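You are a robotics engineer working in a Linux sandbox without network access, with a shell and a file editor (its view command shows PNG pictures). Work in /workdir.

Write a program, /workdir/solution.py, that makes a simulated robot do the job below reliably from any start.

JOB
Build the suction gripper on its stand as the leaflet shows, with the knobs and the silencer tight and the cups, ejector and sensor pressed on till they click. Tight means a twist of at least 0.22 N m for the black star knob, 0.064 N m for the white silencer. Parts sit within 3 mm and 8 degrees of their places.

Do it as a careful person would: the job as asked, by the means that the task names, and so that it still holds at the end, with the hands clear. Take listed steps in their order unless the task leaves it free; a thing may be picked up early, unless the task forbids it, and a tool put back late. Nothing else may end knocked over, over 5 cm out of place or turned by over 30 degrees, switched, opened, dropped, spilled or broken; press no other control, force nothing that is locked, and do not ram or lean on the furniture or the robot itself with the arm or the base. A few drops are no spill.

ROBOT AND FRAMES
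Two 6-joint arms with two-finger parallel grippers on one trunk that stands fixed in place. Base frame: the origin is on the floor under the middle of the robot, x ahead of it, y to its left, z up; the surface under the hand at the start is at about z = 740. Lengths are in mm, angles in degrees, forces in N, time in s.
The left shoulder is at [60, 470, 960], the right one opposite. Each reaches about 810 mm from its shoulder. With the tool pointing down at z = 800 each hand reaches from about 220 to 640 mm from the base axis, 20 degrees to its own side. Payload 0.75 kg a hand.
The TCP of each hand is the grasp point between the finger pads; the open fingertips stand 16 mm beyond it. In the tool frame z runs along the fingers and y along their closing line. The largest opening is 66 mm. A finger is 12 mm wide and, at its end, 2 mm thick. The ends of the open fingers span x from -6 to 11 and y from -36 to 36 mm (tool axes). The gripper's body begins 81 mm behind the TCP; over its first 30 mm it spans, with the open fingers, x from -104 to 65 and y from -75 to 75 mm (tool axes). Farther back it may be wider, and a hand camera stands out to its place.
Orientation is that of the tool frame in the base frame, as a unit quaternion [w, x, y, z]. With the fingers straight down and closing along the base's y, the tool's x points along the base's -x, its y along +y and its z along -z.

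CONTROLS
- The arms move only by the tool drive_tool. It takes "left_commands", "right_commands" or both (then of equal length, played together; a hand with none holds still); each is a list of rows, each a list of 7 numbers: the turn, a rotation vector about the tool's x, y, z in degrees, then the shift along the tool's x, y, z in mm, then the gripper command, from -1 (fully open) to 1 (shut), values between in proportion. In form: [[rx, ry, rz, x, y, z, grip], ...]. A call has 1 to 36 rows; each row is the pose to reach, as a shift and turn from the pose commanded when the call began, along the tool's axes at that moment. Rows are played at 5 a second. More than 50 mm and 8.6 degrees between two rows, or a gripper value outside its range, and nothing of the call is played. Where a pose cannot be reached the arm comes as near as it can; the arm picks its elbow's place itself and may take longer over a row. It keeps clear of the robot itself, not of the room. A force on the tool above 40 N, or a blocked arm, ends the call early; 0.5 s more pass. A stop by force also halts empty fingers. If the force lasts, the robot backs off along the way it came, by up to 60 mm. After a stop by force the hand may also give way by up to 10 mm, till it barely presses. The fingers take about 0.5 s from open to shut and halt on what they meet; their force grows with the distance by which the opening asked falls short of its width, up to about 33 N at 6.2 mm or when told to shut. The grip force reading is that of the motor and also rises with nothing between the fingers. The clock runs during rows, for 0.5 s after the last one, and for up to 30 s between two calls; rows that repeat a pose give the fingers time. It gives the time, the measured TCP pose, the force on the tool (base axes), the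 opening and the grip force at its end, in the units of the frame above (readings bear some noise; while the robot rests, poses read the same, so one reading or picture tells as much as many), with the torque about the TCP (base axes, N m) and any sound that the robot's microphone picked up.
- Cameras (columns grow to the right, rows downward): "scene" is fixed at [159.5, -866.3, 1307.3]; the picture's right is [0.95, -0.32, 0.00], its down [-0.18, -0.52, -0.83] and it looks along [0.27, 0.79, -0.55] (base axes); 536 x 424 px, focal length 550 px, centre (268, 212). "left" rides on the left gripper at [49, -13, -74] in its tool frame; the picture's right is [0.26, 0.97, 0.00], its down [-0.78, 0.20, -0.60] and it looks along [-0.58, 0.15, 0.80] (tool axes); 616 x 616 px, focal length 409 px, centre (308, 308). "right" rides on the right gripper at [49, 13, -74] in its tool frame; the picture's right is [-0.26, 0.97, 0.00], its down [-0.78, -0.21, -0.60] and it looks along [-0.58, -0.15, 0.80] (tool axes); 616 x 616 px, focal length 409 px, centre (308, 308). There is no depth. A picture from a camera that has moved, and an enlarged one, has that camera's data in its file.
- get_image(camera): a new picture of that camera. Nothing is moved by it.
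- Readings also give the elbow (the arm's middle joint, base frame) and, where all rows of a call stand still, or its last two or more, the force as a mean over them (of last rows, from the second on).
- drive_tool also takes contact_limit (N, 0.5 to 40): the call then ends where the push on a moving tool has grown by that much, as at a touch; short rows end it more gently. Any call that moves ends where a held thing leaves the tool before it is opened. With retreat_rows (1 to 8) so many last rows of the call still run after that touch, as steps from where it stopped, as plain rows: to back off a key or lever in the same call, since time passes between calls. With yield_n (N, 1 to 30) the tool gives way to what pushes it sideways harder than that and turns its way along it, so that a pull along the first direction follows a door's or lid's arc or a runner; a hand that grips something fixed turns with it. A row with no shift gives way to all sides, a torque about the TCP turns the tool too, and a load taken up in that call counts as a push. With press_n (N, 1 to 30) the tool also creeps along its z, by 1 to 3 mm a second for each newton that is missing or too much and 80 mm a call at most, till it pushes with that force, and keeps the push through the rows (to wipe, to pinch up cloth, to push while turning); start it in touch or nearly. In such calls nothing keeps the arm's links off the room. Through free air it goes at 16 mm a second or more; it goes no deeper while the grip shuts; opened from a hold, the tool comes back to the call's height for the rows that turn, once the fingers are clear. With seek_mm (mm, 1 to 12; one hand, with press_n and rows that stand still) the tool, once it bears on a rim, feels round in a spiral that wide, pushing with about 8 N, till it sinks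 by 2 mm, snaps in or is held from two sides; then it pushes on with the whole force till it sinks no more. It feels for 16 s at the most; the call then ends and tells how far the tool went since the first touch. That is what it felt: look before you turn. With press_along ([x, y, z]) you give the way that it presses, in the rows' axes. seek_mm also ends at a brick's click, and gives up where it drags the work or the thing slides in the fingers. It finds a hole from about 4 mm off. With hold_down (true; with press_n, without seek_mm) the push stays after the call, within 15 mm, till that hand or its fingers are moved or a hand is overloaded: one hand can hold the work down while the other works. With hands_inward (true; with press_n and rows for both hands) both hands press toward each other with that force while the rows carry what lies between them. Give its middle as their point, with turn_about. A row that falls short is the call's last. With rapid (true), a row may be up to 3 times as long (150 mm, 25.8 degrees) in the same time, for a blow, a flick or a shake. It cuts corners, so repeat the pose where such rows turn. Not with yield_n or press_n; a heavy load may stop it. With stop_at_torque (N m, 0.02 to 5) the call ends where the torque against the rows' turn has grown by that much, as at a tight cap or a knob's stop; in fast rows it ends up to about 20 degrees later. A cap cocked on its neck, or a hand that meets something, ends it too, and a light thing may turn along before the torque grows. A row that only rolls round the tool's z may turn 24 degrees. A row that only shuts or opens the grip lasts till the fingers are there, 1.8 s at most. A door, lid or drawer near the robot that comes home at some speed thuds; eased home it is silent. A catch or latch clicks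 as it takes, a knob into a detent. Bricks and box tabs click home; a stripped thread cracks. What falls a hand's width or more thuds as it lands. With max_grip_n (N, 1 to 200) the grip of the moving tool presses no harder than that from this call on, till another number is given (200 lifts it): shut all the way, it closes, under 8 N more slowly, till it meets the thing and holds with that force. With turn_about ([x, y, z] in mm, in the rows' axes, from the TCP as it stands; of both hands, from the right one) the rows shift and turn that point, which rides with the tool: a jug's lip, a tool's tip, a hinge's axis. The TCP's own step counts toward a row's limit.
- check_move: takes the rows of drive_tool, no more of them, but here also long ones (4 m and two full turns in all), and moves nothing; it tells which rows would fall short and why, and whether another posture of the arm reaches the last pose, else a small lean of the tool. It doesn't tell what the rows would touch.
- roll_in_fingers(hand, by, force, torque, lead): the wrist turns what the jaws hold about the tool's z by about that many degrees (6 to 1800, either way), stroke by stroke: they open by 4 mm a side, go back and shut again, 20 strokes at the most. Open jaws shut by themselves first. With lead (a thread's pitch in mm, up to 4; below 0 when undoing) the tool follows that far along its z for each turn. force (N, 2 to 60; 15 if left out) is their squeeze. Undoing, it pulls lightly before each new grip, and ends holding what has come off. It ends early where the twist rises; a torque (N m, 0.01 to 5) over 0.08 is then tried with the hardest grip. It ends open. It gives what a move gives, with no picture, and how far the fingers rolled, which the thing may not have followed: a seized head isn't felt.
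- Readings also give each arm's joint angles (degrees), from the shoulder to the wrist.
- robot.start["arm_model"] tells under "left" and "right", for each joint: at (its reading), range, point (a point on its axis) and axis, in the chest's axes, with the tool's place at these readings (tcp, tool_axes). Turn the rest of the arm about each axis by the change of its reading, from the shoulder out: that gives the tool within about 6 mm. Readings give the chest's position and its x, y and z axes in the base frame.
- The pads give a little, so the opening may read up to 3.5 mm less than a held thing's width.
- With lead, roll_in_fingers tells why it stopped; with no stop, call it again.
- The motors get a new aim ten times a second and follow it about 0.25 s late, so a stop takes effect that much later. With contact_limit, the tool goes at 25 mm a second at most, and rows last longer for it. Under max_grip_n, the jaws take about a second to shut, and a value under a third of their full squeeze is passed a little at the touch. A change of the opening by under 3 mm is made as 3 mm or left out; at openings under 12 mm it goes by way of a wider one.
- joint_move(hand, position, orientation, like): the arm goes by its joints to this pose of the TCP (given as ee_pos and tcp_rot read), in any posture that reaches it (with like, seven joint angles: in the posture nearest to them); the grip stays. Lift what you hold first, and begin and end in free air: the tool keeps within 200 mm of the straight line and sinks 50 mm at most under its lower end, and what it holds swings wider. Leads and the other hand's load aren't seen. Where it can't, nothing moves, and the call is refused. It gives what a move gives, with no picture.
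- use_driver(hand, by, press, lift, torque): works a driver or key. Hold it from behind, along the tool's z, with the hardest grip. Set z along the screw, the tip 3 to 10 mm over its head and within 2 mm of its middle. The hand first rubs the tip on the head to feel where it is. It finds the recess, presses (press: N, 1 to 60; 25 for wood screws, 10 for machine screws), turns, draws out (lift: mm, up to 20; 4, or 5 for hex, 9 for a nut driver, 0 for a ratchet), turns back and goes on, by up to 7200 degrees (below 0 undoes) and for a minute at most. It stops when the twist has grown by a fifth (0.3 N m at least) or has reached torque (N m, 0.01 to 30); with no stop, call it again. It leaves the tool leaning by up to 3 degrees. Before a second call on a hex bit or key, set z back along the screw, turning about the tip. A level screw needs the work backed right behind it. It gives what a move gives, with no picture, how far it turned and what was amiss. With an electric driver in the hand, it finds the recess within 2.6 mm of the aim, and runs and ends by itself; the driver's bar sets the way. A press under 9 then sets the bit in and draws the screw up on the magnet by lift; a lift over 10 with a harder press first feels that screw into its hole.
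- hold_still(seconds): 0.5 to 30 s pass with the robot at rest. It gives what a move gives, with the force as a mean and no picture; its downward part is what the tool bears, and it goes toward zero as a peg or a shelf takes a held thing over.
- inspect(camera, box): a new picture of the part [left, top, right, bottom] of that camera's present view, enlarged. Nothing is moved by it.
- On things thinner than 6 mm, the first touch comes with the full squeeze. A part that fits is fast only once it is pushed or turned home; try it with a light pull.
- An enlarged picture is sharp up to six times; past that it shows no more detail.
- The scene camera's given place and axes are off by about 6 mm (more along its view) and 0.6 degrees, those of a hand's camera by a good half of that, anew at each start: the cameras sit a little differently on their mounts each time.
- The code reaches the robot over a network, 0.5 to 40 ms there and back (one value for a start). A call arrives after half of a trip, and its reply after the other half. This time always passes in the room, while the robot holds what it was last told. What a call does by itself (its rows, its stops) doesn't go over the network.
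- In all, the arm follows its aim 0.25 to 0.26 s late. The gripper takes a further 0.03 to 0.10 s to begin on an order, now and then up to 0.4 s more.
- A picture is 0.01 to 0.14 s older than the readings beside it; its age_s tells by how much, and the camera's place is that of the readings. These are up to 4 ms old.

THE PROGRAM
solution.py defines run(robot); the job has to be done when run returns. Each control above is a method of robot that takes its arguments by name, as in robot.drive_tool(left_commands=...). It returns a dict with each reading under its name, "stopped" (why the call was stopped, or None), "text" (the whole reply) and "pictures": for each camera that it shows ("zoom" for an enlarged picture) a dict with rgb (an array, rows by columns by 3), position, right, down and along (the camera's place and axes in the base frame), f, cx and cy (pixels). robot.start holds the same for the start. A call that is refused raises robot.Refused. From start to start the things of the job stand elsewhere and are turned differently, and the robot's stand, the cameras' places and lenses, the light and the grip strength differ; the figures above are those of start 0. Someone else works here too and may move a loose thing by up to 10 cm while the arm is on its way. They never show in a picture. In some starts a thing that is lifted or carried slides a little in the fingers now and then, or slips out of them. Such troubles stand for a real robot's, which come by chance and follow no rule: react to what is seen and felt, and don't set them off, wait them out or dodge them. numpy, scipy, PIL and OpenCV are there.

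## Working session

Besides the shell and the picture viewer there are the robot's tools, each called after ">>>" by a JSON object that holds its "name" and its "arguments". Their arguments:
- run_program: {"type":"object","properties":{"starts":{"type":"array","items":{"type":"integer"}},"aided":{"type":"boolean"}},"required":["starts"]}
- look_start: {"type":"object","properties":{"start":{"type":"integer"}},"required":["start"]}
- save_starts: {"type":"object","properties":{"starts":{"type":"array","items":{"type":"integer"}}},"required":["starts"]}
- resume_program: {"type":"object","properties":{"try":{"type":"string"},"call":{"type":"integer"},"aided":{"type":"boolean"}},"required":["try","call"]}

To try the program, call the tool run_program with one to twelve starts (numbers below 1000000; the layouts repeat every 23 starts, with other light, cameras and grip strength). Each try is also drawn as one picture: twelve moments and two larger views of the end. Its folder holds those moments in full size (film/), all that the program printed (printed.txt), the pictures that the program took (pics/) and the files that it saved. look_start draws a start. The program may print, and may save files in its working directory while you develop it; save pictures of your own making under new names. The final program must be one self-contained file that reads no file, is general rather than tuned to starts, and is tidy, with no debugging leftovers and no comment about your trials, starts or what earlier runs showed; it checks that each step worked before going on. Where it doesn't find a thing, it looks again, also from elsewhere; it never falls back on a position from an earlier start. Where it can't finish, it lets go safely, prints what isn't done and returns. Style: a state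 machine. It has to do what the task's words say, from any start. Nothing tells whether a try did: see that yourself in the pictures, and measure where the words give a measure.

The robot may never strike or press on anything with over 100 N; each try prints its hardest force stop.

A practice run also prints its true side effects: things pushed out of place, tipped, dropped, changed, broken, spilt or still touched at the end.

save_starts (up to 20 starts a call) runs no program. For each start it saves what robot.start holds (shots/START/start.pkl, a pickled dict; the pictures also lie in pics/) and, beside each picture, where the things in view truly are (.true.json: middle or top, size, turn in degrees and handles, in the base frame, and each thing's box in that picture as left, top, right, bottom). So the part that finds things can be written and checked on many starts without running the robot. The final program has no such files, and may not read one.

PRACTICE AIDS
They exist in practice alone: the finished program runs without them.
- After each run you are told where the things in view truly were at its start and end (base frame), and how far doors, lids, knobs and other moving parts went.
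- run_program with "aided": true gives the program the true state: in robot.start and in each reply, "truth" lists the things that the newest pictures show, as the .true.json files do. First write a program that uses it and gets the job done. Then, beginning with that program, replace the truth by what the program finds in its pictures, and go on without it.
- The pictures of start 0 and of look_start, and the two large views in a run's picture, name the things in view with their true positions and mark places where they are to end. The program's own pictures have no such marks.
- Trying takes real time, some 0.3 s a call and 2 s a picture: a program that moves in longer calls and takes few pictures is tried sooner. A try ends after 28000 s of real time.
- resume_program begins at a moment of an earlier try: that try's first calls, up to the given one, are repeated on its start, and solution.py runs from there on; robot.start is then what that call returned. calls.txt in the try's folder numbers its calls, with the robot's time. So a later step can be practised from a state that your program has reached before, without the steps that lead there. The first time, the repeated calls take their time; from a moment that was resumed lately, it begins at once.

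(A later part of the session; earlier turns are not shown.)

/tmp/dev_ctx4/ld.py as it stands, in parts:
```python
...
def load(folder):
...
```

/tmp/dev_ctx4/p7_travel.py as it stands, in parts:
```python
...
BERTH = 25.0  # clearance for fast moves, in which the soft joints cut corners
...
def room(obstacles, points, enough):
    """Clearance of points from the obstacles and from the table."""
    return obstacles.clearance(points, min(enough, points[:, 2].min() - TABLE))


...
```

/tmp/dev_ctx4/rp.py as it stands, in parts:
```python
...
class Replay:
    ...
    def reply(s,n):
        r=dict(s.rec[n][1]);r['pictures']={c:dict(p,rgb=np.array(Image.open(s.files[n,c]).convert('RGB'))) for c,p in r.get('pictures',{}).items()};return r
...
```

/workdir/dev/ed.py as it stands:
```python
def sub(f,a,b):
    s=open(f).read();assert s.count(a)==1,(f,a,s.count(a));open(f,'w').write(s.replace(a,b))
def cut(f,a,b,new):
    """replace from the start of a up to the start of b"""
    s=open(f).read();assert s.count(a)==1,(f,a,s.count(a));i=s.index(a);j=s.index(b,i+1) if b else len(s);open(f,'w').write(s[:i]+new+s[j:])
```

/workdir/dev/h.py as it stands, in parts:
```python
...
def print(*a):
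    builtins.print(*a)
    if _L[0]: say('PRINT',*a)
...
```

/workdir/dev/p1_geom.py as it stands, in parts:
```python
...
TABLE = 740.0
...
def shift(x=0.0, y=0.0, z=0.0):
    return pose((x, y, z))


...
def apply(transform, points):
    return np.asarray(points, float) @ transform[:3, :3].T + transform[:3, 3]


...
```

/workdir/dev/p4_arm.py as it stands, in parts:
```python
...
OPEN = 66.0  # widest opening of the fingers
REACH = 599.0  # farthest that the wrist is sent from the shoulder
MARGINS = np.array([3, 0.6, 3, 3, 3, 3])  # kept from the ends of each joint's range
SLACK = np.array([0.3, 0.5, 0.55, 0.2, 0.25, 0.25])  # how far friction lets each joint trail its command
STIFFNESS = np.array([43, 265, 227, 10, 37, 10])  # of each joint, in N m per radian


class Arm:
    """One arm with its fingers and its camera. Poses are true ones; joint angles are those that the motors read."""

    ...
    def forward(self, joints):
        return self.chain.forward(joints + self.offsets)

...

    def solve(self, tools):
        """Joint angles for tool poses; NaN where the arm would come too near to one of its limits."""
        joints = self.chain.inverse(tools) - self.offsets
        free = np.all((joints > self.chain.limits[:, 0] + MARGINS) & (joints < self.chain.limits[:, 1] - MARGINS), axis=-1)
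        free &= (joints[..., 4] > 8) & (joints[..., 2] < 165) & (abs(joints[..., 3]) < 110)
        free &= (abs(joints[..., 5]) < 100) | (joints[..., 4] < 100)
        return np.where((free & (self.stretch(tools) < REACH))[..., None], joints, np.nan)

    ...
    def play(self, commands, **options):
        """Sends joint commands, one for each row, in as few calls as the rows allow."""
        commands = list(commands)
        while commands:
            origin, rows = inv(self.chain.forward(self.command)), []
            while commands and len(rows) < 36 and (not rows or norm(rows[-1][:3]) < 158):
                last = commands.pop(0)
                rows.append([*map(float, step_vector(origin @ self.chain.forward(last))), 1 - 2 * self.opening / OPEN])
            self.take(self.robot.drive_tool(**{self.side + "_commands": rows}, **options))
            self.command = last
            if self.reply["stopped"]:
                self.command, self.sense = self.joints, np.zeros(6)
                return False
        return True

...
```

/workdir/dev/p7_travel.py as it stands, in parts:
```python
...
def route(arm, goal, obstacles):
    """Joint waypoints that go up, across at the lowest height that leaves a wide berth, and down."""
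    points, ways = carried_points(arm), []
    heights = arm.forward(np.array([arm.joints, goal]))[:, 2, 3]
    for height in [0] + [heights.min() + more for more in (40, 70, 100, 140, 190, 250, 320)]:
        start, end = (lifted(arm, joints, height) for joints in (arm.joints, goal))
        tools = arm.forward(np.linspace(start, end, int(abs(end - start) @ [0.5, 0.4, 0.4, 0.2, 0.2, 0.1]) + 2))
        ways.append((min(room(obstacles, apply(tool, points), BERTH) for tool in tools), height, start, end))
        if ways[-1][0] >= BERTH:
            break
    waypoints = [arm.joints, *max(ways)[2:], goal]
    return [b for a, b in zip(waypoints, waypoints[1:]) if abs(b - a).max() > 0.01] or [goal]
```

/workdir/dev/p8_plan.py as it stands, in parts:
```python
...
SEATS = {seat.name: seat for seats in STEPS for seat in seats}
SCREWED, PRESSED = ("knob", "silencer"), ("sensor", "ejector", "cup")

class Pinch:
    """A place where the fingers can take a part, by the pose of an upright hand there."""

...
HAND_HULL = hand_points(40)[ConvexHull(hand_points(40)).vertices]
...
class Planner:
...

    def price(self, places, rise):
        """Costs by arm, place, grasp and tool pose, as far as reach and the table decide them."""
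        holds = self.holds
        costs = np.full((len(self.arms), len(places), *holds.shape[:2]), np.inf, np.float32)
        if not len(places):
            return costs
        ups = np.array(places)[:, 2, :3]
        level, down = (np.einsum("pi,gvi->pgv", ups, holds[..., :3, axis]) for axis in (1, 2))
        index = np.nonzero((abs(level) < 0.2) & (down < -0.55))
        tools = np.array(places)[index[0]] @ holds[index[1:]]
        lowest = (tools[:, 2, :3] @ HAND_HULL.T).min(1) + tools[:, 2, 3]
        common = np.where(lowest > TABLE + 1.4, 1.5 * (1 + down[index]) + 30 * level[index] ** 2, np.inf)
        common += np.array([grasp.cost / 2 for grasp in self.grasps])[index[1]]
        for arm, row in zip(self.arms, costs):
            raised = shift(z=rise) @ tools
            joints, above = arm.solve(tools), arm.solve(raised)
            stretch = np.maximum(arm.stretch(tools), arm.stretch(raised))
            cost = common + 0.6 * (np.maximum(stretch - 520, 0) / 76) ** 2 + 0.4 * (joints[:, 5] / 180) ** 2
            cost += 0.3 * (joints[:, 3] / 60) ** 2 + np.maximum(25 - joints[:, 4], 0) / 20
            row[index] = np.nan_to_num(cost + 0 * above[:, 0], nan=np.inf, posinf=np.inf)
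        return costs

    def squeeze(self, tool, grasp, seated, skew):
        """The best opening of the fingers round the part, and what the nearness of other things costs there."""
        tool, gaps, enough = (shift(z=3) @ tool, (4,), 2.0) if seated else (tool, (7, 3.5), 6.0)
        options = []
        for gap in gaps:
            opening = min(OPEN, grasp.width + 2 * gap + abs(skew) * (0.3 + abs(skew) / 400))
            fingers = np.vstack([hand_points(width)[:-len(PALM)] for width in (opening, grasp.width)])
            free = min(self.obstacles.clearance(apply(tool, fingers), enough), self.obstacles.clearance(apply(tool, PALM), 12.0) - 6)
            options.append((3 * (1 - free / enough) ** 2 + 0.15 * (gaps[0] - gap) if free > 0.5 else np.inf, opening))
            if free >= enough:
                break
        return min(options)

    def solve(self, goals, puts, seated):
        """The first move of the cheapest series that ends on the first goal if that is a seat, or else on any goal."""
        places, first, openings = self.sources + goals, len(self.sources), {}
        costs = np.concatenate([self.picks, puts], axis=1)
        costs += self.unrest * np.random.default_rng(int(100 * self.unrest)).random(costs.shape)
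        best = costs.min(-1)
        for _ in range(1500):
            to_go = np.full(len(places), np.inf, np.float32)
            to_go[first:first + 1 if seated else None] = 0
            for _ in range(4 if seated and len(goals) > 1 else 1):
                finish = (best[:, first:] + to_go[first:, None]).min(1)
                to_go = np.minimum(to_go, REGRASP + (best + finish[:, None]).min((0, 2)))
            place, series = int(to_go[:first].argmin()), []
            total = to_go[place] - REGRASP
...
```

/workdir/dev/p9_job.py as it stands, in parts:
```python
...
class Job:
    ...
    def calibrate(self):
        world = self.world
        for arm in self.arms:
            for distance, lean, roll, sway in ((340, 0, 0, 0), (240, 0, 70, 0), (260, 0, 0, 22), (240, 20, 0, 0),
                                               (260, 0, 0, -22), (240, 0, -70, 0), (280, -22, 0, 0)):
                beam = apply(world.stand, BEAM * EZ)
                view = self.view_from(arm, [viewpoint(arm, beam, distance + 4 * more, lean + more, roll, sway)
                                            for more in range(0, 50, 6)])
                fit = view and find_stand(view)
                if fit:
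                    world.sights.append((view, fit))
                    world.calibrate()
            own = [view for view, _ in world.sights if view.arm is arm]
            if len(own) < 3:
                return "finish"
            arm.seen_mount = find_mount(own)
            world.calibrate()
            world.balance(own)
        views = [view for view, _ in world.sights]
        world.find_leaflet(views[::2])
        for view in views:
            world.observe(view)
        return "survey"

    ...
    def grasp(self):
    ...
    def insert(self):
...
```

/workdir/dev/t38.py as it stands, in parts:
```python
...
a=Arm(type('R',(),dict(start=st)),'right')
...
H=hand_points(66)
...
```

View /workdir/m.png

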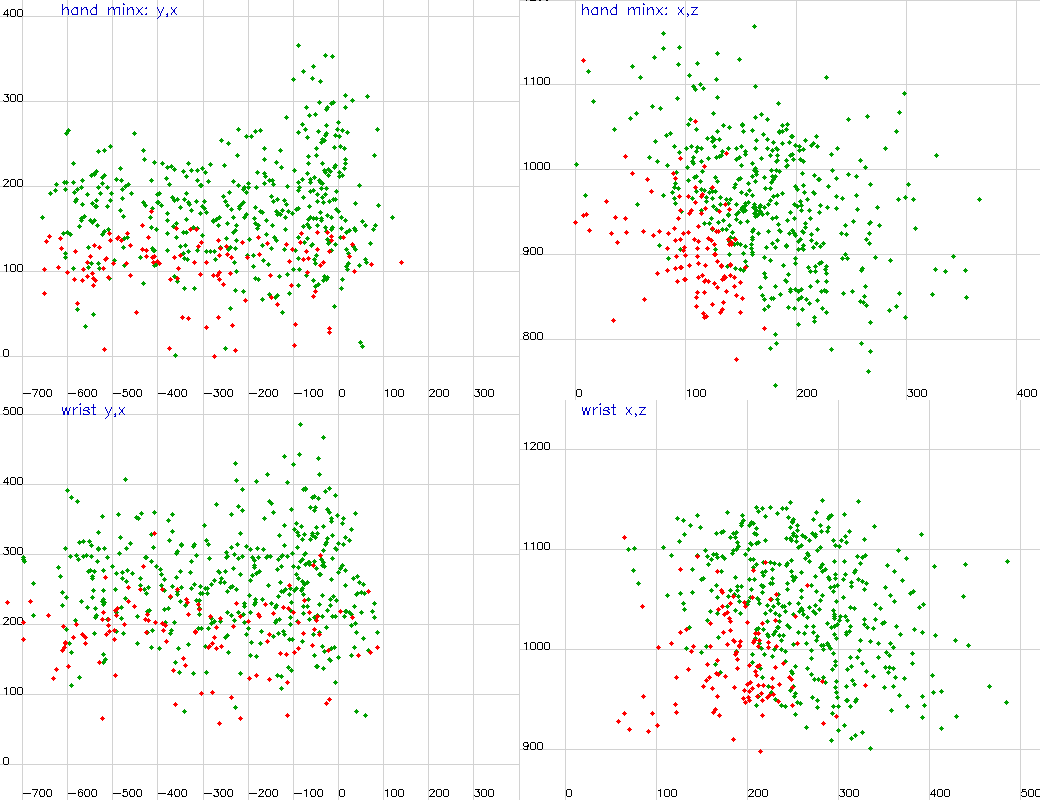

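```bash
cd /workdir/dev; cat > t39.py <<'E'
from t38 import *
from scipy.optimize import differential_evolution
Hs=np.vstack([H[ConvexHull(H).vertices],H[::6]])
P=np.array([apply(T,Hs) for T,j in ok]+[apply(b[0],Hs) for b in bad]);y=np.r_[np.zeros(len(ok)),np.ones(len(bad))]
sh=a.chain.shoulder;builtins.print(sh,a.chain.wrist)
def clear(v,P=P):
    X,Z,R,Z2=v
    d1=np.hypot(np.maximum(P[...,0]-X,0),np.maximum(P[...,2]-Z,0))+np.minimum(np.maximum(P[...,0]-X,P[...,2]-Z),0)
    r=np.hypot(P[...,0]-sh[0],P[...,1]-sh[1])-R;h=P[...,2]-Z2
    d2=np.hypot(np.maximum(r,0),np.maximum(h,0))+np.minimum(np.maximum(r,h),0)
    return np.minimum(d1,d2).min(1)
def loss(v):
    c=clear(v[:4])-v[4];s=np.where(y>0,c,-c);return np.logaddexp(0,s/3).sum()
r=differential_evolution(loss,[(50,200),(750,1000),(20,150),(800,1100),(0,60)],seed=1,maxiter=40,popsize=10,tol=1e-3);builtins.print(r.x,r.fun)
c=clear(r.x[:4])-r.x[4]
builtins.print('bad',np.sort(c[y>0])[-15:]);builtins.print('ok',np.sort(c[y==0])[:25])
for i in np.argsort(-c*y)[:6]:
    T,j,t=bad[i-len(ok)];builtins.print(round(c[i]),T[:3,3],T[:3,2],T[:3,0],j,t[40:110])
E
python3 t39.py
```

```text
[  60. -470.  960.] [  -0.02   -0.03 -199.74]
[156.51 820.18  81.83 902.5   15.74] 32.51730205547806
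bad [-4.39 -4.05 -3.   -1.39 -1.06 -0.77 -0.05  0.3   0.97  2.46  3.1   3.64  6.07 10.66 11.03]
ok [-5.11 -3.5  -2.87 -0.66 -0.42  1.08  1.13  1.63  1.72  1.83  2.    2.48  3.22  3.3   3.46  3.59  4.05  4.3   4.36  4.43  4.92  5.32  5.51  5.59  5.9 ]
11 [ 161.7  -473.8   945.03] [ 0.49  0.25 -0.84] [-0.75 -0.38 -0.55] [ -85.16  -64.28  160.34   30.59   96.77 -112.15] 2: the arm would meet the robot's body; short by 42.0 mm and 0.0 degre
11 [ 182.51 -558.05  863.57] [ 0.02  0.71 -0.71] [-0.02 -0.71 -0.71] [ -62.75    5.54  140.14   20.71   76.2  -163.62] 2: the arm would meet the robot's body; short by 13.0 mm and 0.0 degre
6 [ 213.38 -594.05  839.66] [-0.09  0.7  -0.71] [-0.09  0.71  0.7 ] [-57.04  16.95 128.72  18.36  76.63  14.6 ] 2: the arm would meet the robot's body; short by 4.0 mm and 0.0 degree
4 [ 230.27 -587.65  811.87] [ 0.09  0.28 -0.96] [0.3  0.91 0.29] [-48.78   2.27 145.8   21.88  42.84  42.18] 2: the arm would meet the robot's body; short by 5.0 mm and 0.0 degree
3 [ 179.02 -474.49  892.65] [-0.2   0.1  -0.97] [ 0.87 -0.43 -0.22] [  -8.73  -28.22  151.66    4.19   68.95 -164.23] 2: the arm would meet the robot's body; short by 14.0 mm and 0.0 degre
2 [ 289.82 -450.3   766.31] [ 0.2  -0.06 -0.98] [ 0.94 -0.28  0.21] [   9.64    8.45  154.38  -42.26    8.17 -112.15] 2: the arm would meet the robot's body; short by 18.0 mm and 0.0 degre
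```

```bash
cd /workdir; python3 sm.py 031; grep -n "XBITE" runs/031*/log.txt | cut -c1-120
```

```text
== 031_start1
sensor@46 r52 w16. DOWN
sensor@66 r-4 w16... IN0.2,0.5,10.7 h-3.7,0.4,0.4 SEEK IN2.5,2.6,0.5 h-3.2,-0.5,-1.0 <snap 20.95> V-0.5,0.3,0.9
ejector@95 part63/88 l-75 w55 load064/121 load64/121. DOWN
ejector@114 l-42 w55 load066/153 load66/153. DOWN part67/182 mv3.4,0.9,-1.0
ejector@134 l-4 w21.. IN0.6,-1.4,3.9 h-1.7,2.3,2.3 SEEK IN-0.6,-0.3,0.5 h-1.8,2.3,2.4 <snap 17.76> stand65/391 base63/256 V0.5,-0.2,-0.9
silencer@160 !no grasp is within reach RECOVER
silencer@162 !no grasp is within reach RECOVER
silencer@164 !no grasp is within reach RECOVER
silencer@166 !no grasp is within reach RECOVER FINISH !silencer. !PRINT done 170 2 cpu 87 MB 915
== 031_start17
sensor@42 r-52 w16. DOWN
sensor@63 r-4 w16.. IN-0.9,-0.8,5.9 h-1.0,1.8,0.9 <snap 19.62> V-0.4,0.2,0.4
ejector@90 l-52 w55. DOWN mv1.8,0.0,3.2
ejector@113 l-8 w21.. IN-0.4,-1.0,-0.1 h-0.8,1.9,-1.9 <snap 20.53> V0.6,-0.1,-2.6
silencer@140 l-134 w35 load022/25 load22/25. DOWN mv4.1,-2.6,4.5
silencer@162 l52 mv-1.7,6.8,3.6 w16. DOWN part69/47
silencer@182 l-8 w16 load062/53 load62/53. load065/54 load65/54. load064/54 load64/54 IN-0.3,-0.7,9.1 h-0.6,0.8,-2.5 SEEK <pop 10.3> load069/57 load69/57 IN-1.1,0.2,5.9 h-0.3,0.7,-2.9 STOP(212:the arm was blocked; the commanded pos) !the hand is blocked RECOVER STOP(214:the held thing left the tool; the comm) seated54/49 V-0.9,0.2,2.3 V-0.8,0.2,1.9 FINISH !PRINT The suction gripper is built !PRINT done 219 3 cpu 80 MB 887
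== 031_start2
sensor@42 r52 w16. DOWN
sensor@62 r0 w17.. IN0.3,0.8,10.8 h-1.2,-0.5,0.7 SEEK STOP(80:it sank and bears again, or is held fr) IN-0.1,0.1,2.4 h-0.9,-0.1,0.2 <snap 15.37> V-0.5,0.3,1.0
ejector@88 STOP(90:the force on the tool passed its limit) part40/57 !the part is not where it was RECOVER LOOK_ROUND
ejector@98 part48/58 !the part is not where it was RECOVER LOOK_ROUND
ejector@106 part52/53 !the part is not where it was RECOVER LOOK_ROUND
ejector@114 part59/61 l-52 w58 pm0.5,-4.9,-2.8 load028/64 load28/64. DOWN !the hand does not settle over the  RECOVER load017/39 load25/54. DOWN !the part does not get down to the  RECOVER load013/31 load24/50. DOWN part34/76 !the part is not where it was put RECOVER FINISH !ejector, silencer. !PRINT done 156 1 cpu 73 MB 1006
== 031_start4
sensor@44 r-46 w16. DOWN
sensor@67 l-4 w16.. IN-0.5,0.7,5.6 h-0.5,1.3,-0.1 <snap 16.36> V-0.5,0.2,0.4
ejector@93 l-42 w55 pm0.8,-2.7,-2.1. DOWN mv4.9,0.8,1.4
ejector@115 l0 part69/169 w21.. stand69/341 IN0.2,-0.7,0.3 h-0.5,1.7,-1.6 <snap 24.9> stand57/334 base62/243 V0.4,0.0,-0.6
silencer@140 r-42 STOP(147:the force on the tool passed its limit) !the hand does not settle over the  RECOVER
silencer@149 r-90 w33. DOWN
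silencer@168 l52 w16. DOWN
silencer@190 l0 w16.. IN-0.1,0.0,3.2 h-0.4,0.8,-0.5 b-288:0.23 <pop 0.0> STOP(251:the held thing left the tool; the comm) !the fingers have missed the part RECOVER base54/43 seated8/7 V-0.0,-0.1,0.0 base53/33 seated8/4 V-0.2,0.0,0.0 base53/36 seated2/1 V0.1,-0.1,-0.0 base30/13 seated0/0 V0.0,0.0,-0.0 !the part is not on its seat RECOVER LOOK_ROUND SEARCH
silencer@293 part51/40 !the part is not where it was RECOVER FINISH !silencer. !PRINT done 300 2 cpu 116 MB 886
== 031_start6
sensor@46 r90 !the hand does not settle over the  RECOVER
sensor@60 r90 !the hand does not settle over the  RECOVER
sensor@72 r90 !the hand does not settle over the  RECOVER
sensor@84 r52 !the hand does not settle over the  RECOVER FINISH !sensor, ejector, silencer. !PRINT done 99 0 cpu 86 MB 1015
== 031_start8
sensor@40 r52 w17. DOWN
sensor@63 r-8 w17.. IN-0.3,-1.0,4.0 h-0.7,1.5,-0.2 <snap 16.69> V-0.2,0.2,0.1
ejector@86 l-42 w55 pm0.8,-0.7,-2.5. DOWN mv3.5,-2.3,2.5
ejector@107 l0 w21... IN0.2,-0.7,0.8 h0.1,1.8,-2.1 <snap 23.56> stand66/359 base63/231 V0.4,-0.0,-1.8
silencer@138 r-128 w16. DOWN
silencer@159 l52 !the fingers do not get down to the RECOVER
silencer@175 l52 !the fingers do not get down to the RECOVER
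silencer@187 l52 !the fingers do not get down to the RECOVER
silencer@200 l-52 !the hand does not settle over the  RECOVER FINISH !silencer. !PRINT done 216 2 cpu 100 MB 931
```

```bash
cd /workdir; ls runs/031_start1 | head -60 | tr '\n' ' '; for s in 1 4 17; do echo "== $s"; sed -n '/^insert silencer/,$p' runs/031_start$s/log.txt | grep -v ' pic ' | sed 's/ sd \[.*//; s/  */ /g; s/ drive//; s/ \(left_co\|right_c\)=/ /' | grep -v "sup \|in hand\|drift\|^ base" | cut -c1-200 | head -56; done
```

```text
calls.txt ck_105_align.pkl ck_108_set_down.pkl ck_111_release.pkl ck_113_check_spot.pkl ck_114_approach.pkl ck_116_grasp.pkl ck_124_align.pkl ck_127_set_down.pkl ck_131_release.pkl ck_133_check_spot.pkl ck_134_approach.pkl ck_136_grasp.pkl ck_143_align.pkl ck_150_insert.pkl ck_154_press.pkl ck_157_release.pkl ck_159_verify.pkl ck_160_approach.pkl ck_160_choose.pkl ck_160_recover.pkl ck_162_approach.pkl ck_162_recover.pkl ck_164_approach.pkl ck_164_recover.pkl ck_166_approach.pkl ck_166_recover.pkl ck_168_finish.pkl ck_170_done.pkl ck_170_report.pkl ck_46_approach.pkl ck_46_choose.pkl ck_50_grasp.pkl ck_58_align.pkl ck_61_set_down.pkl ck_63_release.pkl ck_65_check_spot.pkl ck_66_approach.pkl ck_68_grasp.pkl ck_74_align.pkl ck_85_insert.pkl ck_89_press.pkl ck_92_release.pkl ck_94_verify.pkl ck_95_approach.pkl ck_95_choose.pkl ck_99_grasp.pkl film film.png log.txt pics printed.txt rec.pkl solution.py start.pkl == 1
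== 4
insert silencer @205
 206 557s l 7 p[351.2, 154.7, 847.4] F[1.81, -1.94, 8.5] M[0.28, 0.16, -0.05] w16.5 g33.3 
 OFFSET [-0.1 0. 3.2] [ 0.4 -0.3 -0. ]
screw silencer @207
 208 561s l 8 rapid=True stop_at=0.1 p[349.5, 154.2, 846.9] F[3.5, -5.3, 2.8] M[0.28, 0.24, 0.19] w16.5 g33.0 
 209 562s l 4 rapid=True stop_at=0.1 p[349.6, 155.2, 846.7] F[1.8, -3.6, 3.0] M[0.22, 0.14, 0.11] w16.5 g32.9 
 bite 573 0.11 [-1.8 0.4 2.4]
 210 563s l 2 p[350.7, 154.3, 846.7] F[1.42, -2.54, 0.64] M[0.01, 0.1, 0.08] w32.4 g0.2 
 211 564s l 1 p[349.7, 154.8, 847.7] F[-4.7, 4.9, 1.1] M[-0.03, -0.13, -0.13] w32.4 g0.0 
 212 566s l 9 rapid=True p[349.9, 154.5, 849.0] F[-5.5, 6.2, 0.4] M[-0.08, 0.01, -0.09] w32.4 g0.2 
 213 569s l 9 rapid=True p[351.3, 153.1, 849.0] F[-1.5, 1.3, 1.5] M[-0.01, -0.01, -0.07] w32.4 g0.1 
 214 570s l 1 rapid=True p[351.3, 153.1, 849.0] F[-1.51, 1.44, 0.81] M[0.0, -0.07, -0.13] w32.4 g0.0 
 215 571s l 2 max_gri=20 p[351.7, 153.5, 849.0] F[-2.18, 2.36, 0.37] M[-0.04, -0.19, -0.07] w16.8 g18.9 
 216 574s l 9 rapid=True stop_at=0.1 p[350.0, 155.7, 848.5] F[-2.6, 3.2, 3.0] M[0.0, 0.04, 0.09] w16.8 g18.7 
 217 577s l 9 rapid=True stop_at=0.1 p[351.8, 154.7, 848.1] F[-3.5, 4.4, 0.1] M[-0.03, -0.11, 0.07] w16.8 g18.2 
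 218 578s l 1 rapid=True stop_at=0.1 p[351.8, 154.7, 848.1] F[-5.13, 5.04, -0.22] M[-0.05, -0.14, 0.09] w16.8 g18.4 
 bite 230 0.09 [ 0.4 -0.2 3.9]
 219 579s l 2 p[352.6, 153.4, 848.2] F[-0.42, -0.13, 0.05] M[0.01, 0.04, 0.16] w31.8 g0.0 
 220 579s l 1 p[351.7, 153.8, 848.1] F[-1.9, 2.3, -0.9] M[-0.01, -0.11, 0.05] w31.8 g0.0 
 221 582s l 9 rapid=True p[351.6, 154.3, 848.2] F[-1.2, 0.8, 0.0] M[-0.02, -0.01, -0.09] w31.8 g0.1 
 222 584s l 9 rapid=True p[351.7, 154.5, 848.2] F[-2.6, 2.7, 1.5] M[-0.06, -0.03, -0.09] w31.8 g0.1 
 223 585s l 1 rapid=True p[351.7, 154.5, 848.3] F[-3.46, 3.66, 0.19] M[-0.07, -0.07, -0.09] w31.8 g0.0 
 224 586s l 2 max_gri=20 p[352.2, 153.6, 848.3] F[-1.01, 1.1, 0.48] M[-0.07, 0.0, 0.06] w16.8 g18.1 
 225 589s l 9 rapid=True stop_at=0.1 p[350.1, 156.7, 847.6] F[-1.2, 1.4, 6.2] M[0.16, 0.13, 0.08] w16.8 g18.2 
 226 590s l 4 rapid=True stop_at=0.1 p[351.8, 156.7, 847.4] F[-2.5, 2.1, 2.7] M[0.11, 0.16, 0.13] w16.8 g18.9 
 bite 0 0.13 [0.3 1.8 3.2]
 227 592s l 5 rapid=True p[352.7, 156.3, 847.4] F[1.4, 0.4, 2.4] M[0.14, 0.26, 0.16] w16.8 g18.5 
 bite -24 0.16 [1.3 1.4 3.1]
 228 593s l 5 rapid=True p[353.3, 155.6, 847.5] F[0.8, -0.8, 0.0] M[0.11, 0.22, 0.14] w16.8 g18.2 
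 bite -48 0.14 [1.9 0.7 3.2]
 229 595s l 5 rapid=True p[353.2, 155.3, 847.4] F[0.2, -0.1, 1.4] M[0.14, 0.14, 0.13] w16.8 g18.3 
 bite -72 0.13 [1.8 0.4 3.1]
 230 596s l 5 rapid=True p[352.9, 154.7, 847.4] F[-1.5, 1.5, 0.5] M[0.11, 0.06, 0.12] w16.8 g18.0 
 bite -96 0.12 [ 1.5 -0.1 3.1]
 231 598s l 2 p[352.8, 155.2, 847.4] F[-0.97, 1.05, 0.1] M[-0.11, 0.0, 0.14] w31.8 g0.1 
 232 598s l 1 p[352.5, 154.1, 847.4] F[1.4, 0.5, 0.6] M[-0.02, 0.0, -0.06] w31.8 g0.0 
 233 601s l 9 rapid=True p[352.0, 154.8, 847.4] F[-0.5, 3.0, 0.6] M[0.0, -0.06, -0.11] w31.8 g0.1 
 234 603s l 9 rapid=True p[352.6, 154.0, 847.3] F[1.0, -0.5, 0.3] M[0.01, -0.05, -0.11] w31.8 g0.1 
 235 605s l 2 max_gri=20 p[352.1, 154.2, 847.3] F[-0.11, 0.62, 0.18] M[-0.19, -0.03, 0.0] w16.8 g17.9 
 236 606s l 5 rapid=True p[351.4, 154.1, 847.4] F[-1.9, 2.2, -0.3] M[-0.05, -0.07, 0.1] w16.8 g18.4 
 bite -120 0.10 [-0. -0.8 3.2]
 237 608s l 5 rapid=True p[350.8, 154.2, 847.1] F[-0.6, -0.3, 1.1] M[0.1, 0.11, 0.15] w16.8 g18.2 
 bite -144 0.15 [-0.6 -0.7 2.9]
 238 609s l 5 rapid=True p[350.1, 154.4, 847.0] F[-1.9, 1.3, 0.2] M[0.11, 0.08, 0.1] w16.8 g17.8 
 bite -168 0.10 [-1.3 -0.5 2.8]
 239 611s l 5 rapid=True p[349.8, 154.9, 846.9] F[-1.5, 1.0, 2.2] M[0.09, -0.07, 0.09] w16.8 g18.3 
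 bite -192 0.09 [-1.7 -0. 2.7]
 240 612s l 5 rapid=True p[349.4, 155.6, 846.9] F[-1.1, 0.3, 1.0] M[0.15, -0.04, 0.14] w16.8 g18.6 
 bite -216 0.14 [-2.1 0.7 2.7]
 241 614s l 5 rapid=True p[349.8, 156.3, 846.9] F[-5.8, 5.4, 0.9] M[0.07, -0.13, 0.13] w16.8 g18.3 
 bite -240 0.13 [-1.7 1.4 2.7]
 242 616s l 5 rapid=True p[350.2, 156.8, 846.8] F[-2.7, 1.2, 2.3] M[0.29, 0.11, 0.12] w16.8 g18.1 
 bite -264 0.12 [-1.3 1.9 2.6]
 243 617s l 5 rapid=True p[350.6, 157.2, 846.6] F[-1.4, 2.2, 1.4] M[0.21, 0.08, 0.23] w16.8 g18.4 
 bite -288 0.23 [-0.9 2.3 2.4]
 244 618s l 2 p[352.0, 155.5, 846.7] F[-1.03, 1.0, 0.63] M[0.05, 0.02, 0.07] w31.8 g0.1 
== 17
insert silencer @199
 200 516s l 7 p[449.8, 5.0, 846.9] F[6.37, -7.46, 10.96] M[0.15, 0.23, 0.06] w16.5 g30.8 
 OFFSET [-0.3 -0.7 9.1] [-0.4 -0.4 -0. ]
 202 533s l 5 press_n=8 seek_mm=4 p[448.3, 5.8, 844.1] F[0.66, 0.05, 10.3] M[0.08, 0.02, 0.09] w16.5 g31.6 the left tool went since the first touch: [-1.4, 0.3, 0.6] | heard: pop
 OFFSET [-1.1 0.2 5.9] [-1.1 -0.9 -0. ]
screw silencer @203
 204 536s l 7 rapid=True stop_at=0.1 p[449.9, 4.5, 843.0] F[-11.7, 12.4, 9.6] M[-0.08, -0.03, 0.1] w16.5 g30.8 
 bite 725 0.09 [-0.1 -0.8 5.8]
 205 537s l 2 p[447.6, 6.8, 829.0] F[-8.12, 9.23, 2.2] M[0.15, 0.0, 0.03] w32.5 g0.0 
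 206 538s l 2 p[447.4, 6.7, 828.5] F[0.6, 0.3, -0.3] M[-0.07, -0.14, 0.12] w32.7 g0.5 
 207 541s l 12 rapid=True p[444.7, 5.2, 831.1] F[-12.0, 16.6, 1.2] M[-0.12, 0.02, -0.1] w32.5 g0.2 
 208 542s l 2 max_gri=20 p[444.9, 4.5, 831.3] F[-7.47, 10.94, 0.7] M[-0.1, 0.06, -0.03] w16.0 g18.0 
 209 547s l 12 rapid=True stop_at=0.1 p[451.7, 9.6, 829.8] F[-12.0, 13.9, 3.0] M[-0.04, -0.26, 0.1] w16.0 g18.4 
 bite 596 0.07 [ 1.6 4.2 -7.4]
 210 548s l 2 p[451.8, 9.0, 828.8] F[-0.49, 2.27, 5.43] M[0.3, 0.2, 0.01] w31.9 g0.4 
 211 549s l 2 p[450.5, 9.3, 828.6] F[11.7, -10.5, 3.0] M[0.14, 0.16, 0.05] w31.9 g0.1 
 212 551s l 12 rapid=True p[448.7, 7.5, 827.6] F[10.7, -11.9, 3.7] M[0.32, -0.01, -0.58] w42.0 g19.9 stopped in row 10 (left hand): the arm was blocked; the commanded pose is now the measured one 
 PRINT silencer, screw: the hand is blocked
recover silencer @212
release silencer @212
 213 552s l 2 p[448.6, 7.3, 827.5] F[10.69, -12.98, 3.64] M[0.36, 0.01, -0.61] w41.6 g18.7 
 214 554s l 9 p[448.0, 6.3, 859.3] F[0.7, -0.4, 1.5] M[-0.07, -0.01, -0.05] w26.2 g0.0 stopped in row 6 (left hand): the held thing left the tool; the commanded pose is now the measured one 
verify silencer @214
 VERIFY [-0.2 -0.4 -0.1 -0.9 0.2 2.3]
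 216 557s l 12 p[438.2, 37.0, 937.4] F[11.21, -13.88, 1.3] M[0.08, 0.04, 0.11] w26.2 g0.0 
 VERIFY [-0.6 -0.1 0.1 -0.8 0.2 1.9]
choose silencer @217
finish silencer @217
 218 563s l 26 p[293.0, 470.3, 1075.2] F[5.82, -1.33, 3.78] M[-0.05, 0.05, 0.04] w65.9 g0.1 
 219 565s r 6 p[288.6, -475.8, 1077.5] F[-4.67, -1.89, -4.0] M[0.05, -0.01, 0.07] w65.5 g0.2 
report silencer @219
 PRINT The suction gripper is built.
 PRINT done 219 3 cpu 80 MB 887
```

```bash
cd /workdir; sed -n '/^ *243 617s/,/^verify/p' runs/031_start4/log.txt | grep -v ' pic ' | sed 's/ sd \[.*//; s/  */ /g; s/ drive//; s/ \(left_co\|right_c\)=/ /' | cut -c1-220; python3 - <<'E'
import pickle
rec=pickle.load(open('/workdir/runs/031_start4/rec.pkl','rb'))[0]
for n,k,r in rec:
    if n in (243,): print(r['text']); print({a:b for a,b in r.items() if a not in('text','pictures','truth')})
E
```

```text
 243 617s l 5 rapid=True p[350.6, 157.2, 846.6] F[-1.4, 2.2, 1.4] M[0.21, 0.08, 0.23] w16.8 g18.4 
 bite -288 0.23 [-0.9 2.3 2.4]
 244 618s l 2 p[352.0, 155.5, 846.7] F[-1.03, 1.0, 0.63] M[0.05, 0.02, 0.07] w31.8 g0.1 
 245 619s l 1 p[352.2, 155.4, 846.8] F[-0.1, 0.2, 0.0] M[0.03, 0.12, -0.02] w31.8 g0.0 
 246 621s l 9 rapid=True p[352.5, 154.7, 846.9] F[2.0, -1.4, -0.1] M[0.06, -0.01, -0.12] w31.8 g0.1 
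 247 622s l 2 rapid=True p[352.2, 154.9, 846.9] F[0.4, -0.4, 0.0] M[0.01, 0.05, -0.08] w31.8 g0.0 
 248 624s l 2 max_gri=20 p[351.9, 153.9, 847.0] F[-0.35, 0.45, 0.14] M[-0.18, -0.05, 0.04] w16.8 g18.5 
 249 625s l 5 rapid=True p[350.8, 152.6, 847.0] F[-1.5, 0.5, 0.7] M[0.12, -0.04, 0.2] w16.5 g18.6 
 bite -312 0.20 [-0.6 -2.3 2.8]
 250 627s l 5 rapid=True p[348.8, 150.4, 847.4] F[-0.2, -2.5, 0.0] M[-0.11, -0.09, 0.22] w15.3 g19.6 heard: pop
 bite -336 0.22 [-2.6 -4.5 3.2]
 251 629s l 5 rapid=True p[347.9, 148.7, 849.3] F[-1.9, -1.2, 1.0] M[-0.07, -0.03, 0.03] w0.0 g26.1 stopped in row 5 (left hand): the held thing left the tool; the commanded pose is now the measured one 
 bite -360 0.03 [-3.5 -6.1 5.1]
 252 631s l 5 rapid=True p[349.3, 151.9, 849.2] F[2.6, -4.0, -0.1] M[0.03, 0.05, 0.13] w0.0 g25.8 
 bite -384 0.13 [-2.1 -3. 5. ]
 253 632s l 5 rapid=True p[349.6, 151.9, 848.7] F[2.7, -5.0, -0.1] M[0.04, 0.08, 0.11] w0.0 g25.6 
 bite -408 0.11 [-1.8 -2.9 4.4]
 254 634s l 5 rapid=True p[349.4, 152.8, 848.6] F[-1.7, 1.4, 0.6] M[-0.12, -0.02, 0.12] w0.0 g25.8 
 bite -432 0.12 [-2. -2. 4.3]
 255 635s l 5 rapid=True p[349.9, 152.6, 848.6] F[-1.1, 0.1, 0.0] M[-0.06, 0.05, 0.11] w0.0 g25.7 
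 bite -456 0.11 [-1.5 -2.2 4.3]
 256 637s l 5 rapid=True p[349.6, 153.2, 848.2] F[-4.3, 2.7, 3.4] M[-0.09, -0.01, 0.11] w0.0 g26.0 
 bite -480 0.11 [-1.9 -1.6 3.9]
 257 638s l 5 rapid=True p[349.2, 152.7, 848.4] F[-2.4, -1.0, 3.2] M[0.03, -0.09, 0.07] w0.0 g25.7 
 bite -504 0.07 [-2.2 -2.1 4.1]
 258 640s l 5 rapid=True p[349.7, 152.7, 848.6] F[-0.8, -1.0, 0.0] M[-0.07, 0.01, 0.12] w0.0 g26.1 
 bite -528 0.12 [-1.7 -2.1 4.4]
 259 641s l 5 rapid=True p[350.0, 152.8, 848.6] F[0.7, -1.3, 0.4] M[0.07, 0.09, 0.08] w0.0 g25.7 
 bite -552 0.08 [-1.4 -2. 4.3]
 260 643s l 5 rapid=True p[350.1, 153.6, 848.6] F[0.3, 0.5, 0.5] M[-0.05, 0.05, 0.13] w0.0 g25.6 
 bite -576 0.13 [-1.4 -1.3 4.4]
 261 644s l 5 rapid=True p[350.4, 153.4, 848.6] F[0.9, -0.5, 0.1] M[0.0, 0.05, 0.13] w0.0 g25.9 
 bite -600 0.13 [-1. -1.4 4.3]
 262 646s l 5 rapid=True p[350.5, 153.1, 848.2] F[2.7, -3.3, 0.7] M[0.04, 0.05, 0.09] w0.0 g26.2 
 bite -624 0.09 [-0.9 -1.7 3.9]
 263 647s l 2 p[350.2, 153.6, 848.1] F[0.93, -2.13, 0.05] M[-0.02, -0.1, 0.06] w32.1 g0.0 
 264 648s l 1 p[350.1, 153.7, 848.2] F[0.0, -1.7, 0.1] M[-0.05, -0.06, 0.04] w32.1 g0.1 
 265 650s l 8 rapid=True p[350.1, 153.8, 848.3] F[-0.3, 0.0, -0.1] M[0.01, 0.01, -0.08] w32.1 g0.0 
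 266 652s l 9 rapid=True p[350.6, 153.4, 848.2] F[0.2, -0.7, 0.0] M[-0.05, 0.04, -0.04] w32.1 g0.1 
 267 653s l 1 rapid=True p[350.8, 153.6, 848.1] F[-0.01, -0.29, 0.19] M[-0.07, 0.03, -0.05] w32.1 g0.1 
 268 655s l 2 max_gri=20 p[350.0, 153.9, 848.2] F[-1.49, 1.44, 0.23] M[-0.05, -0.09, 0.05] w0.0 g0.1 
 PRINT silencer, screw: the fingers have missed the part
recover silencer @268
release silencer @268
 269 656s l 2 p[350.6, 152.9, 848.3] F[-0.02, -0.62, 0.26] M[0.03, 0.07, 0.03] w26.1 g0.0 
 270 658s l 6 p[350.4, 154.8, 871.4] F[0.56, 0.27, -4.67] M[-0.05, -0.03, -0.06] w26.1 g0.0 
verify silencer @270
clock: 617.0
left_ee_pos: [350.6, 157.2, 846.6]
left_tcp_rot: [0.009, 0.562, 0.827, 0.015]
left_wrist_force: [-1.4, 2.2, 1.4]
left_moment: [0.21, 0.08, 0.23]
left_grip_width: 16.8
left_finger_force: 18.4
left_joint angles: [48.0, 23.5, 0.0, 99.8, -2.3, 56.1, -19.1]
left_elbow: [177.0, 340.0, 1210.8]
right_ee_pos: [304.0, -460.8, 1082.9]
right_tcp_rot: [0.044, -0.015, 0.999, 0.028]
right_wrist_force: [0.1, -0.2, 0.5]
right_moment: [0.02, -0.02, -0.01]
right_grip_width: 47.1
right_finger_force: 0.0
right_joint angles: [-0.6, -24.9, 0.0, 110.3, 3.3, 89.7, -2.2]
right_elbow: [-12.0, -469.2, 1257.2]
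left joints allow a turn about the tool's z of: [150.0, -190.0]
chest position: [-0.2, 0.1, 959.9]
chest axes: [[1.0, 0.0, 0.0001], [0.0, 1.0, -0.0001], [-0.0001, 0.0001, 1.0]]
stops so far: 1, the hardest at 40 N
{'stopped': None, 'clock': 617.0, 'left_ee_pos': [350.6, 157.2, 846.6], 'left_tcp_rot': [0.009, 0.562, 0.827, 0.015], 'left_wrist_force': [-1.4, 2.2, 1.4], 'left_moment': [0.21, 0.08, 0.23], 'left_grip_width': 16.8, 'left_finger_force': 18.4, 'left_joint angles': [48.0, 23.5, 0.0, 99.8, -2.3, 56.1, -19.1], 'left_elbow': [177.0, 340.0, 1210.8], 'right_ee_pos': [304.0, -460.8, 1082.9], 'right_tcp_rot': [0.044, -0.015, 0.999, 0.028], 'right_wrist_force': [0.1, -0.2, 0.5], 'right_moment': [0.02, -0.02, -0.01], 'right_grip_width': 47.1, 'right_finger_force': 0.0, 'right_joint angles': [-0.6, -24.9, 0.0, 110.3, 3.3, 89.7, -2.2], 'right_elbow': [-12.0, -469.2, 1257.2], "left joints allow a turn about the tool's z of": [150.0, -190.0], 'chest position': [-0.2, 0.1, 959.9], 'chest axes': [[1.0, 0.0, 0.0001], [0.0, 1.0, -0.0001], [-0.0001, 0.0001, 1.0]], 'stops so far': '1, the hardest at 40 N'}
```

```bash
cd /workdir/dev; cat > t39.py <<'E'
from t38 import *
from scipy.optimize import minimize
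Ts=np.array([T for T,j in ok]+[b[0] for b in bad]);y=np.r_[np.zeros(len(ok)),np.ones(len(bad))]
sh=a.chain.shoulder
def balls(v):
    fr,py,pr,bx,bz,br,cx,cr,wr=v
    return np.array([(3,30,0,fr),(3,-30,0,fr),(0,py,-92,pr),(0,-py,-92,pr),(0,40,-50,pr),(0,-40,-50,pr),(bx,0,bz,br),(-45,0,-122,br),(cx,0,-92,cr),(0,0,-140,wr),(0,0,-200,wr)])
def clear(v):
    X,Z,R,Z2=v[:4];B=balls(v[4:]);P=np.einsum('nij,kj->nki',Ts[:,:3,:3],B[:,:3])+Ts[:,None,:3,3]
    d1=np.hypot(np.maximum(P[...,0]-X,0),np.maximum(P[...,2]-Z,0))
    d2=np.hypot(np.maximum(np.hypot(P[...,0]-sh[0],P[...,1]-sh[1])-R,0),np.maximum(P[...,2]-Z2,0))
    return (np.minimum(d1,d2)-B[:,3]).min(1)
v0=np.array([156,820,82,902,25,60,38,-85,-122,45,45,38,58.])
def loss(v):
    c=clear(v);s=np.where(y>0,c+1.5,-c+1.5);return (np.logaddexp(0,s/2)*(1+2*y)).sum()+(((v-v0)/12)**2).sum()*0.5
r=minimize(loss,v0,method='Powell');builtins.print(r.x,r.fun)
v=r.x.round();c=clear(v)
builtins.print('bad',np.sort(c[y>0])[-15:]);builtins.print('ok',np.sort(c[y==0])[:25]);builtins.print(balls(v[4:]))
E
python3 t39.py
```

```text
[ 156.05  820.17   80.68  907.47   35.27   50.13   45.23  -93.98 -133.05   51.7    42.52   52.44   58.  ] 85.05462428702148
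bad [-5.99 -5.56 -4.88 -4.87 -4.79 -4.77 -3.56 -2.92 -2.92 -2.84 -2.61 -0.04  2.15  5.78  6.45]
ok [-11.42 -10.12  -5.86  -5.26  -4.69  -3.35  -1.72  -1.39  -0.83  -0.51   0.99   1.     1.56   1.7    1.81   2.05   2.31   2.37   2.42   2.63   3.37   3.42   3.66   3.88
   3.92]
[[   3.   30.    0.   35.]
 [   3.  -30.    0.   35.]
 [   0.   50.  -92.   45.]
 [   0.  -50.  -92.   45.]
 [   0.   40.  -50.   45.]
 [   0.  -40.  -50.   45.]
 [ -94.    0. -133.   52.]
 [ -45.    0. -122.   52.]
 [  43.    0.  -92.   52.]
 [   0.    0. -140.   58.]
 [   0.    0. -200.   58.]]
```

```bash
cd /workdir; grep -h "body" runs/031_start6/log.txt runs/031_start8/log.txt | head -3 | cut -c1-420; grep -h -A3 -B3 "passed its limit" runs/031_start2/log.txt runs/031_start4/log.txt | cut -c1-260;  grep -h -A14 "^insert sensor" runs/031_start[12]/log.txt | grep -v "sup \|pic" | cut -c1-220; python3 - <<'E'
import pickle
rec=pickle.load(open('/workdir/runs/031_start6/rec.pkl','rb'))[0]
for n,k,r in rec:
    if 'body' in r['text']: print([a for a in r if a not in('text','pictures','truth')]); break
E
```

```text
  51 186s drive r right_c=12 p[214.5, -97.4, 851.1] F[0.2, -0.3, 3.0] M[-0.06, -0.03, -0.07] w32.0 g0.1  right hand out of reach, approached as far as the arm can: row 1 (row 1: the arm would meet the robot's body; short by 7.0 mm and 0.0 degrees)
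  53 188s drive r right_c=9 p[221.3, -94.7, 802.1] F[0.6, 1.5, 3.6] M[-0.09, -0.02, 0.1] w32.0 g0.1  right hand out of reach, approached as far as the arm can: row 4 (row 4: the arm would meet the robot's body; short by 5.0 mm and 0.0 degrees)
  54 189s drive r right_c=9 p[219.2, -94.9, 802.4] F[1.0, 0.6, 2.6] M[-0.1, -0.01, 0.13] w32.0 g0.0  right hand out of reach, approached as far as the arm can: row 4 (row 4: the arm would meet the robot's body; short by 5.0 mm and 0.0 degrees)
choose sensor @88
approach ejector @88
  89 255s drive r right_c=29 p[287.4, -465.3, 1076.5] F[5.62, 0.7, 3.0] M[-0.07, -0.14, 0.0] w26.4 g0.1  
  90 262s drive l left_co=36 p[594.6, 274.5, 832.5] F[7.4, -0.2, 0.1] M[-0.07, 0.02, 0.07] w66.0 g0.0 stopped in row 36 (left hand): the force on the tool passed its limit at 40 N (the readings are from after the stop); the commanded pose is now the measured o
  91 pic l
      part sup 0.40 n 57 err 0.66 sd [0.4, 0.4, 0.52, 0.29, 0.32, 1.2]
      PRINT ejector, approach: the part is not where it was
--
  146 pic r
      part sup 0.96 n 96 err 0.30 sd [0.39, 0.4, 0.51, 0.18, 0.11, 0.46]
      moved [-0.   0.   0.3  1.2  1.4 -0.4]
  147 407s drive r right_c=9 p[457.7, -6.5, 809.8] F[-22.94, -25.88, 9.11] M[0.05, -0.05, -0.03] w48.0 g0.0 stopped in row 9 (right hand): the force on the tool passed its limit at 40 N (the readings are from after the stop); the commanded pose is now the meas
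      PRINT silencer, grasp: the hand does not settle over the part
recover silencer @147
  148 408s drive r right_c=2 p[458.8, -6.1, 805.4] F[3.6, 3.9, 0.15] M[0.0, 0.11, 0.0] w60.0 g0.0  
insert sensor @85
  86 253s drive r right_c=8 p[450.9, -13.8, 841.5] F[11.49, 12.18, 1.18] M[-0.24, 0.17, -0.04] w16.5 g33.4  
      in hand [ 0.8 -3.7 -0.3  0.4  0.3  0.4]
      drift [ 0.1 -0.2  0.1 -0.6  0.3 -0.5]
      base [ 0.   0.  -0.2 -0.4 -0.4  0.1]
      OFFSET [ 0.2  0.5 10.7] [ 0.2 -0.1  0. ]
  88 272s drive r right_c=5 press_n=8 seek_mm=4 p[452.3, -11.8, 830.4] F[1.21, -0.24, 9.46] M[-0.08, -0.15, 0.16] w16.5 g32.6  the right tool went since the first touch: [0.1, 0.6, -2.4]
      in hand [ 0.8 -3.2 -0.3 -0.5  0.2 -1. ]
--
insert sensor @77
  78 235s drive r right_c=7 p[400.4, -64.2, 842.7] F[-0.87, -1.63, 8.59] M[-0.2, 0.18, -0.04] w16.6 g33.2  
      in hand [ 0.2 -1.2 -0.1 -0.5  0.2  0.7]
      drift [ 0.1  0.2  0.1 -0.7  0.3 -0.2]
      base [-0.   0.   0.2  0.  -0.1  0.1]
      OFFSET [ 0.3  0.8 10.8] [-0.1 -0.3 -0. ]
  80 238s drive r right_c=5 press_n=8 seek_mm=4 p[400.3, -64.6, 833.6] F[0.42, 0.09, 7.74] M[0.03, -0.11, 0.01] w16.3 g32.8 stopped in row 5 (right hand): it sank and bears again, or is held from two sides; the commanded
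      in hand [ 0.2 -0.9 -0.1 -0.1  0.2  0.2]
['stopped', 'clock', 'left_ee_pos', 'left_tcp_rot', 'left_wrist_force', 'left_moment', 'left_grip_width', 'left_finger_force', 'left_joint angles', 'left_elbow', 'right_ee_pos', 'right_tcp_rot', 'right_wrist_force', 'right_moment', 'right_grip_width', 'right_finger_force', 'right_joint angles', 'right_elbow', 'right hand out of reach, approached as far as the arm can', "right joints allow a turn about the tool's z of", 'chest position', 'chest axes']
```

```bash
cd /workdir/dev; cp -r /workdir/dev /tmp/dev_ctx7_backup 2>/dev/null; cat ed.py; cat > /tmp/e.py <<'E'
import sys;sys.path.insert(0,'/workdir/dev')
from ed import *
f='p4_arm.py'
sub(f,'REACH = 599.0','REACH = 596.0')
sub(f,'''# of each joint, in N m per radian
''','''# of each joint, in N m per radian
BENCH, FOOT = (96.0, -140.0), (82.0, -48.0)  # how far these parts of the robot extend from a shoulder, and their tops
HAND_BALLS = np.array([(3, 30, 0, 38), (3, -30, 0, 38), (0, 50, -92, 50), (0, -50, -92, 50), (43, 0, -92, 56),
                       (-92, 0, -132, 57), (0, 0, -140, 62), (0, 0, -200, 62)])  # middles and radii, in the tool frame
''')
sub(f,'''    def solve(self, tools):''','''    def clear_of_robot(self, joints):
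        """Whether the hand keeps clear of the bench that carries the arms and of its own arm's foot."""
        tools = self.chain.forward(joints)
        x, y, z = np.moveaxis(tools[..., :3, :3] @ HAND_BALLS[:, :3].T + tools[..., :3, 3:] - self.chain.shoulder[:, None], -2, 0)
        gaps = [np.hypot(np.maximum(out - extent, 0), np.maximum(z - top, 0))
                for out, (extent, top) in ((x, BENCH), (np.hypot(x, y), FOOT))]
        return np.all(np.minimum(*gaps) > HAND_BALLS[:, 3], axis=-1)

    def solve(self, tools):''')
sub(f,'''        return np.where((free & (self.stretch(tools) < REACH))[..., None], joints, np.nan)''','''        free &= (self.stretch(tools) < REACH) & self.clear_of_robot(joints)
        return np.where(free[..., None], joints, np.nan)''')
sub(f,'''            if self.reply["stopped"]:
                self.command, self.sense''','''            if self.reply["stopped"] or f"short by" in self.reply["text"] and f"row {len(rows)}" in self.reply["text"]:
                self.command, self.sense''')
sub(f,'''            if self.reply["stopped"] or f"short by" in self.reply["text"] and f"row {len(rows)}" in self.reply["text"]:
''','''            if self.reply["stopped"]:
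''')
f='p7_travel.py'
cut(f,'''        tools = arm.forward(np.linspace(start''','''        if ways[-1][0] >= BERTH''','''        path = np.linspace(start, end, int(abs(end - start) @ [0.5, 0.4, 0.4, 0.2, 0.2, 0.1]) + 2)
        berth = min(room(obstacles, apply(tool, points), BERTH) for tool in arm.forward(path))
        ways.append((berth - 10 * (not arm.clear_of_robot(path[1:]).all()), height, start, end))
''')
f='p8_plan.py'
cut(f,'''    def price(self, places, rise):''','''    def squeeze(self''','''    def price(self, places, rise):
        """Costs by arm, place, grasp and tool pose, as far as reach and the table decide them."""
        holds = self.holds
        if len(places) > 60:
            return np.concatenate([self.price(places[start:start + 60], rise) for start in range(0, len(places), 60)], axis=1)
        places = np.reshape(places, (-1, 4, 4))
        costs = np.full((len(self.arms), len(places), *holds.shape[:2]), np.inf, np.float32)
        level, down = (np.einsum("pi,gvi->pgv", places[:, 2, :3], holds[..., :3, axis]) for axis in (1, 2))
        index = np.nonzero((abs(level) < 0.2) & (down < -0.55))
        tools = places[index[0]] @ holds[index[1:]]
        lowest = (tools[:, 2, :3] @ HAND_HULL.T).min(1) + tools[:, 2, 3]
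        common = np.where(lowest > TABLE + 1.4, 1.5 * (1 + down[index]) + 30 * level[index] ** 2, np.inf)
        common += np.array([grasp.cost / 2 for grasp in self.grasps])[index[1]]
        for arm, row in zip(self.arms, costs):
            raised = shift(z=rise) @ tools
            stretch = np.maximum(arm.stretch(tools), arm.stretch(raised))
            near = (stretch < REACH) & np.isfinite(common)
            joints, above, stretch = arm.solve(tools[near]), arm.solve(raised[near]), stretch[near]
            cost = common[near] + 0.6 * (np.maximum(stretch - 520, 0) / 76) ** 2 + (np.maximum(stretch - 578, 0) / 12) ** 2
            cost += 0.4 * (joints[:, 5] / 180) ** 2 + 0.3 * (joints[:, 3] / 60) ** 2 + np.maximum(25 - joints[:, 4], 0) / 20
            row[tuple(each[near] for each in index)] = np.nan_to_num(cost + 0 * above[:, 0], nan=np.inf, posinf=np.inf)
        return costs

''')
sub(f,'''        costs += self.unrest * np.random.default_rng(int(100 * self.unrest)).random(costs.shape)
''','''        chance = np.random.default_rng(int(100 * self.unrest))
        for shape in (costs[:, :1].shape, (len(places), 1, 1)):
            costs += self.unrest * chance.random(shape, np.float32)
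''')
sub(f,'''PRESSED = ("knob", "silencer"), ("sensor", "ejector", "cup")

class''','''PRESSED = ("knob", "silencer"), ("sensor", "ejector", "cup")


class''')
f='p9_job.py'
sub(f,'''        views = [view for view, _ in world.sights]
''','''        views, world.sights = [view for view, _ in world.sights], []
''')
E
python3 /tmp/e.py; cat > t40.py <<'E'
from t38 import *
builtins.print('bad passed',sum(a.clear_of_robot(j) for T,j,t in bad),'ok refused',sum(~a.clear_of_robot(j) for T,j in ok))
E
python3 t40.py; (/usr/bin/time -f %MKB python3 t36.py 0 2 > /tmp/a.txt 2>&1 & /usr/bin/time -f %MKB python3 t36.py 1 2 > /tmp/b.txt 2>&1; wait); cat /tmp/a.txt /tmp/b.txt | cut -c1-420
```

```text
def sub(f,a,b):
    s=open(f).read();assert s.count(a)==1,(f,a,s.count(a));open(f,'w').write(s.replace(a,b))
def cut(f,a,b,new):
    """replace from the start of a up to the start of b"""
    s=open(f).read();assert s.count(a)==1,(f,a,s.count(a));i=s.index(a);j=s.index(b,i+1) if b else len(s);open(f,'w').write(s[:i]+new+s[j:])
bad passed 5 ok refused 18
bash: line 292: /usr/bin/time: No such file or directory
bash: line 292: /usr/bin/time: No such file or directory
```

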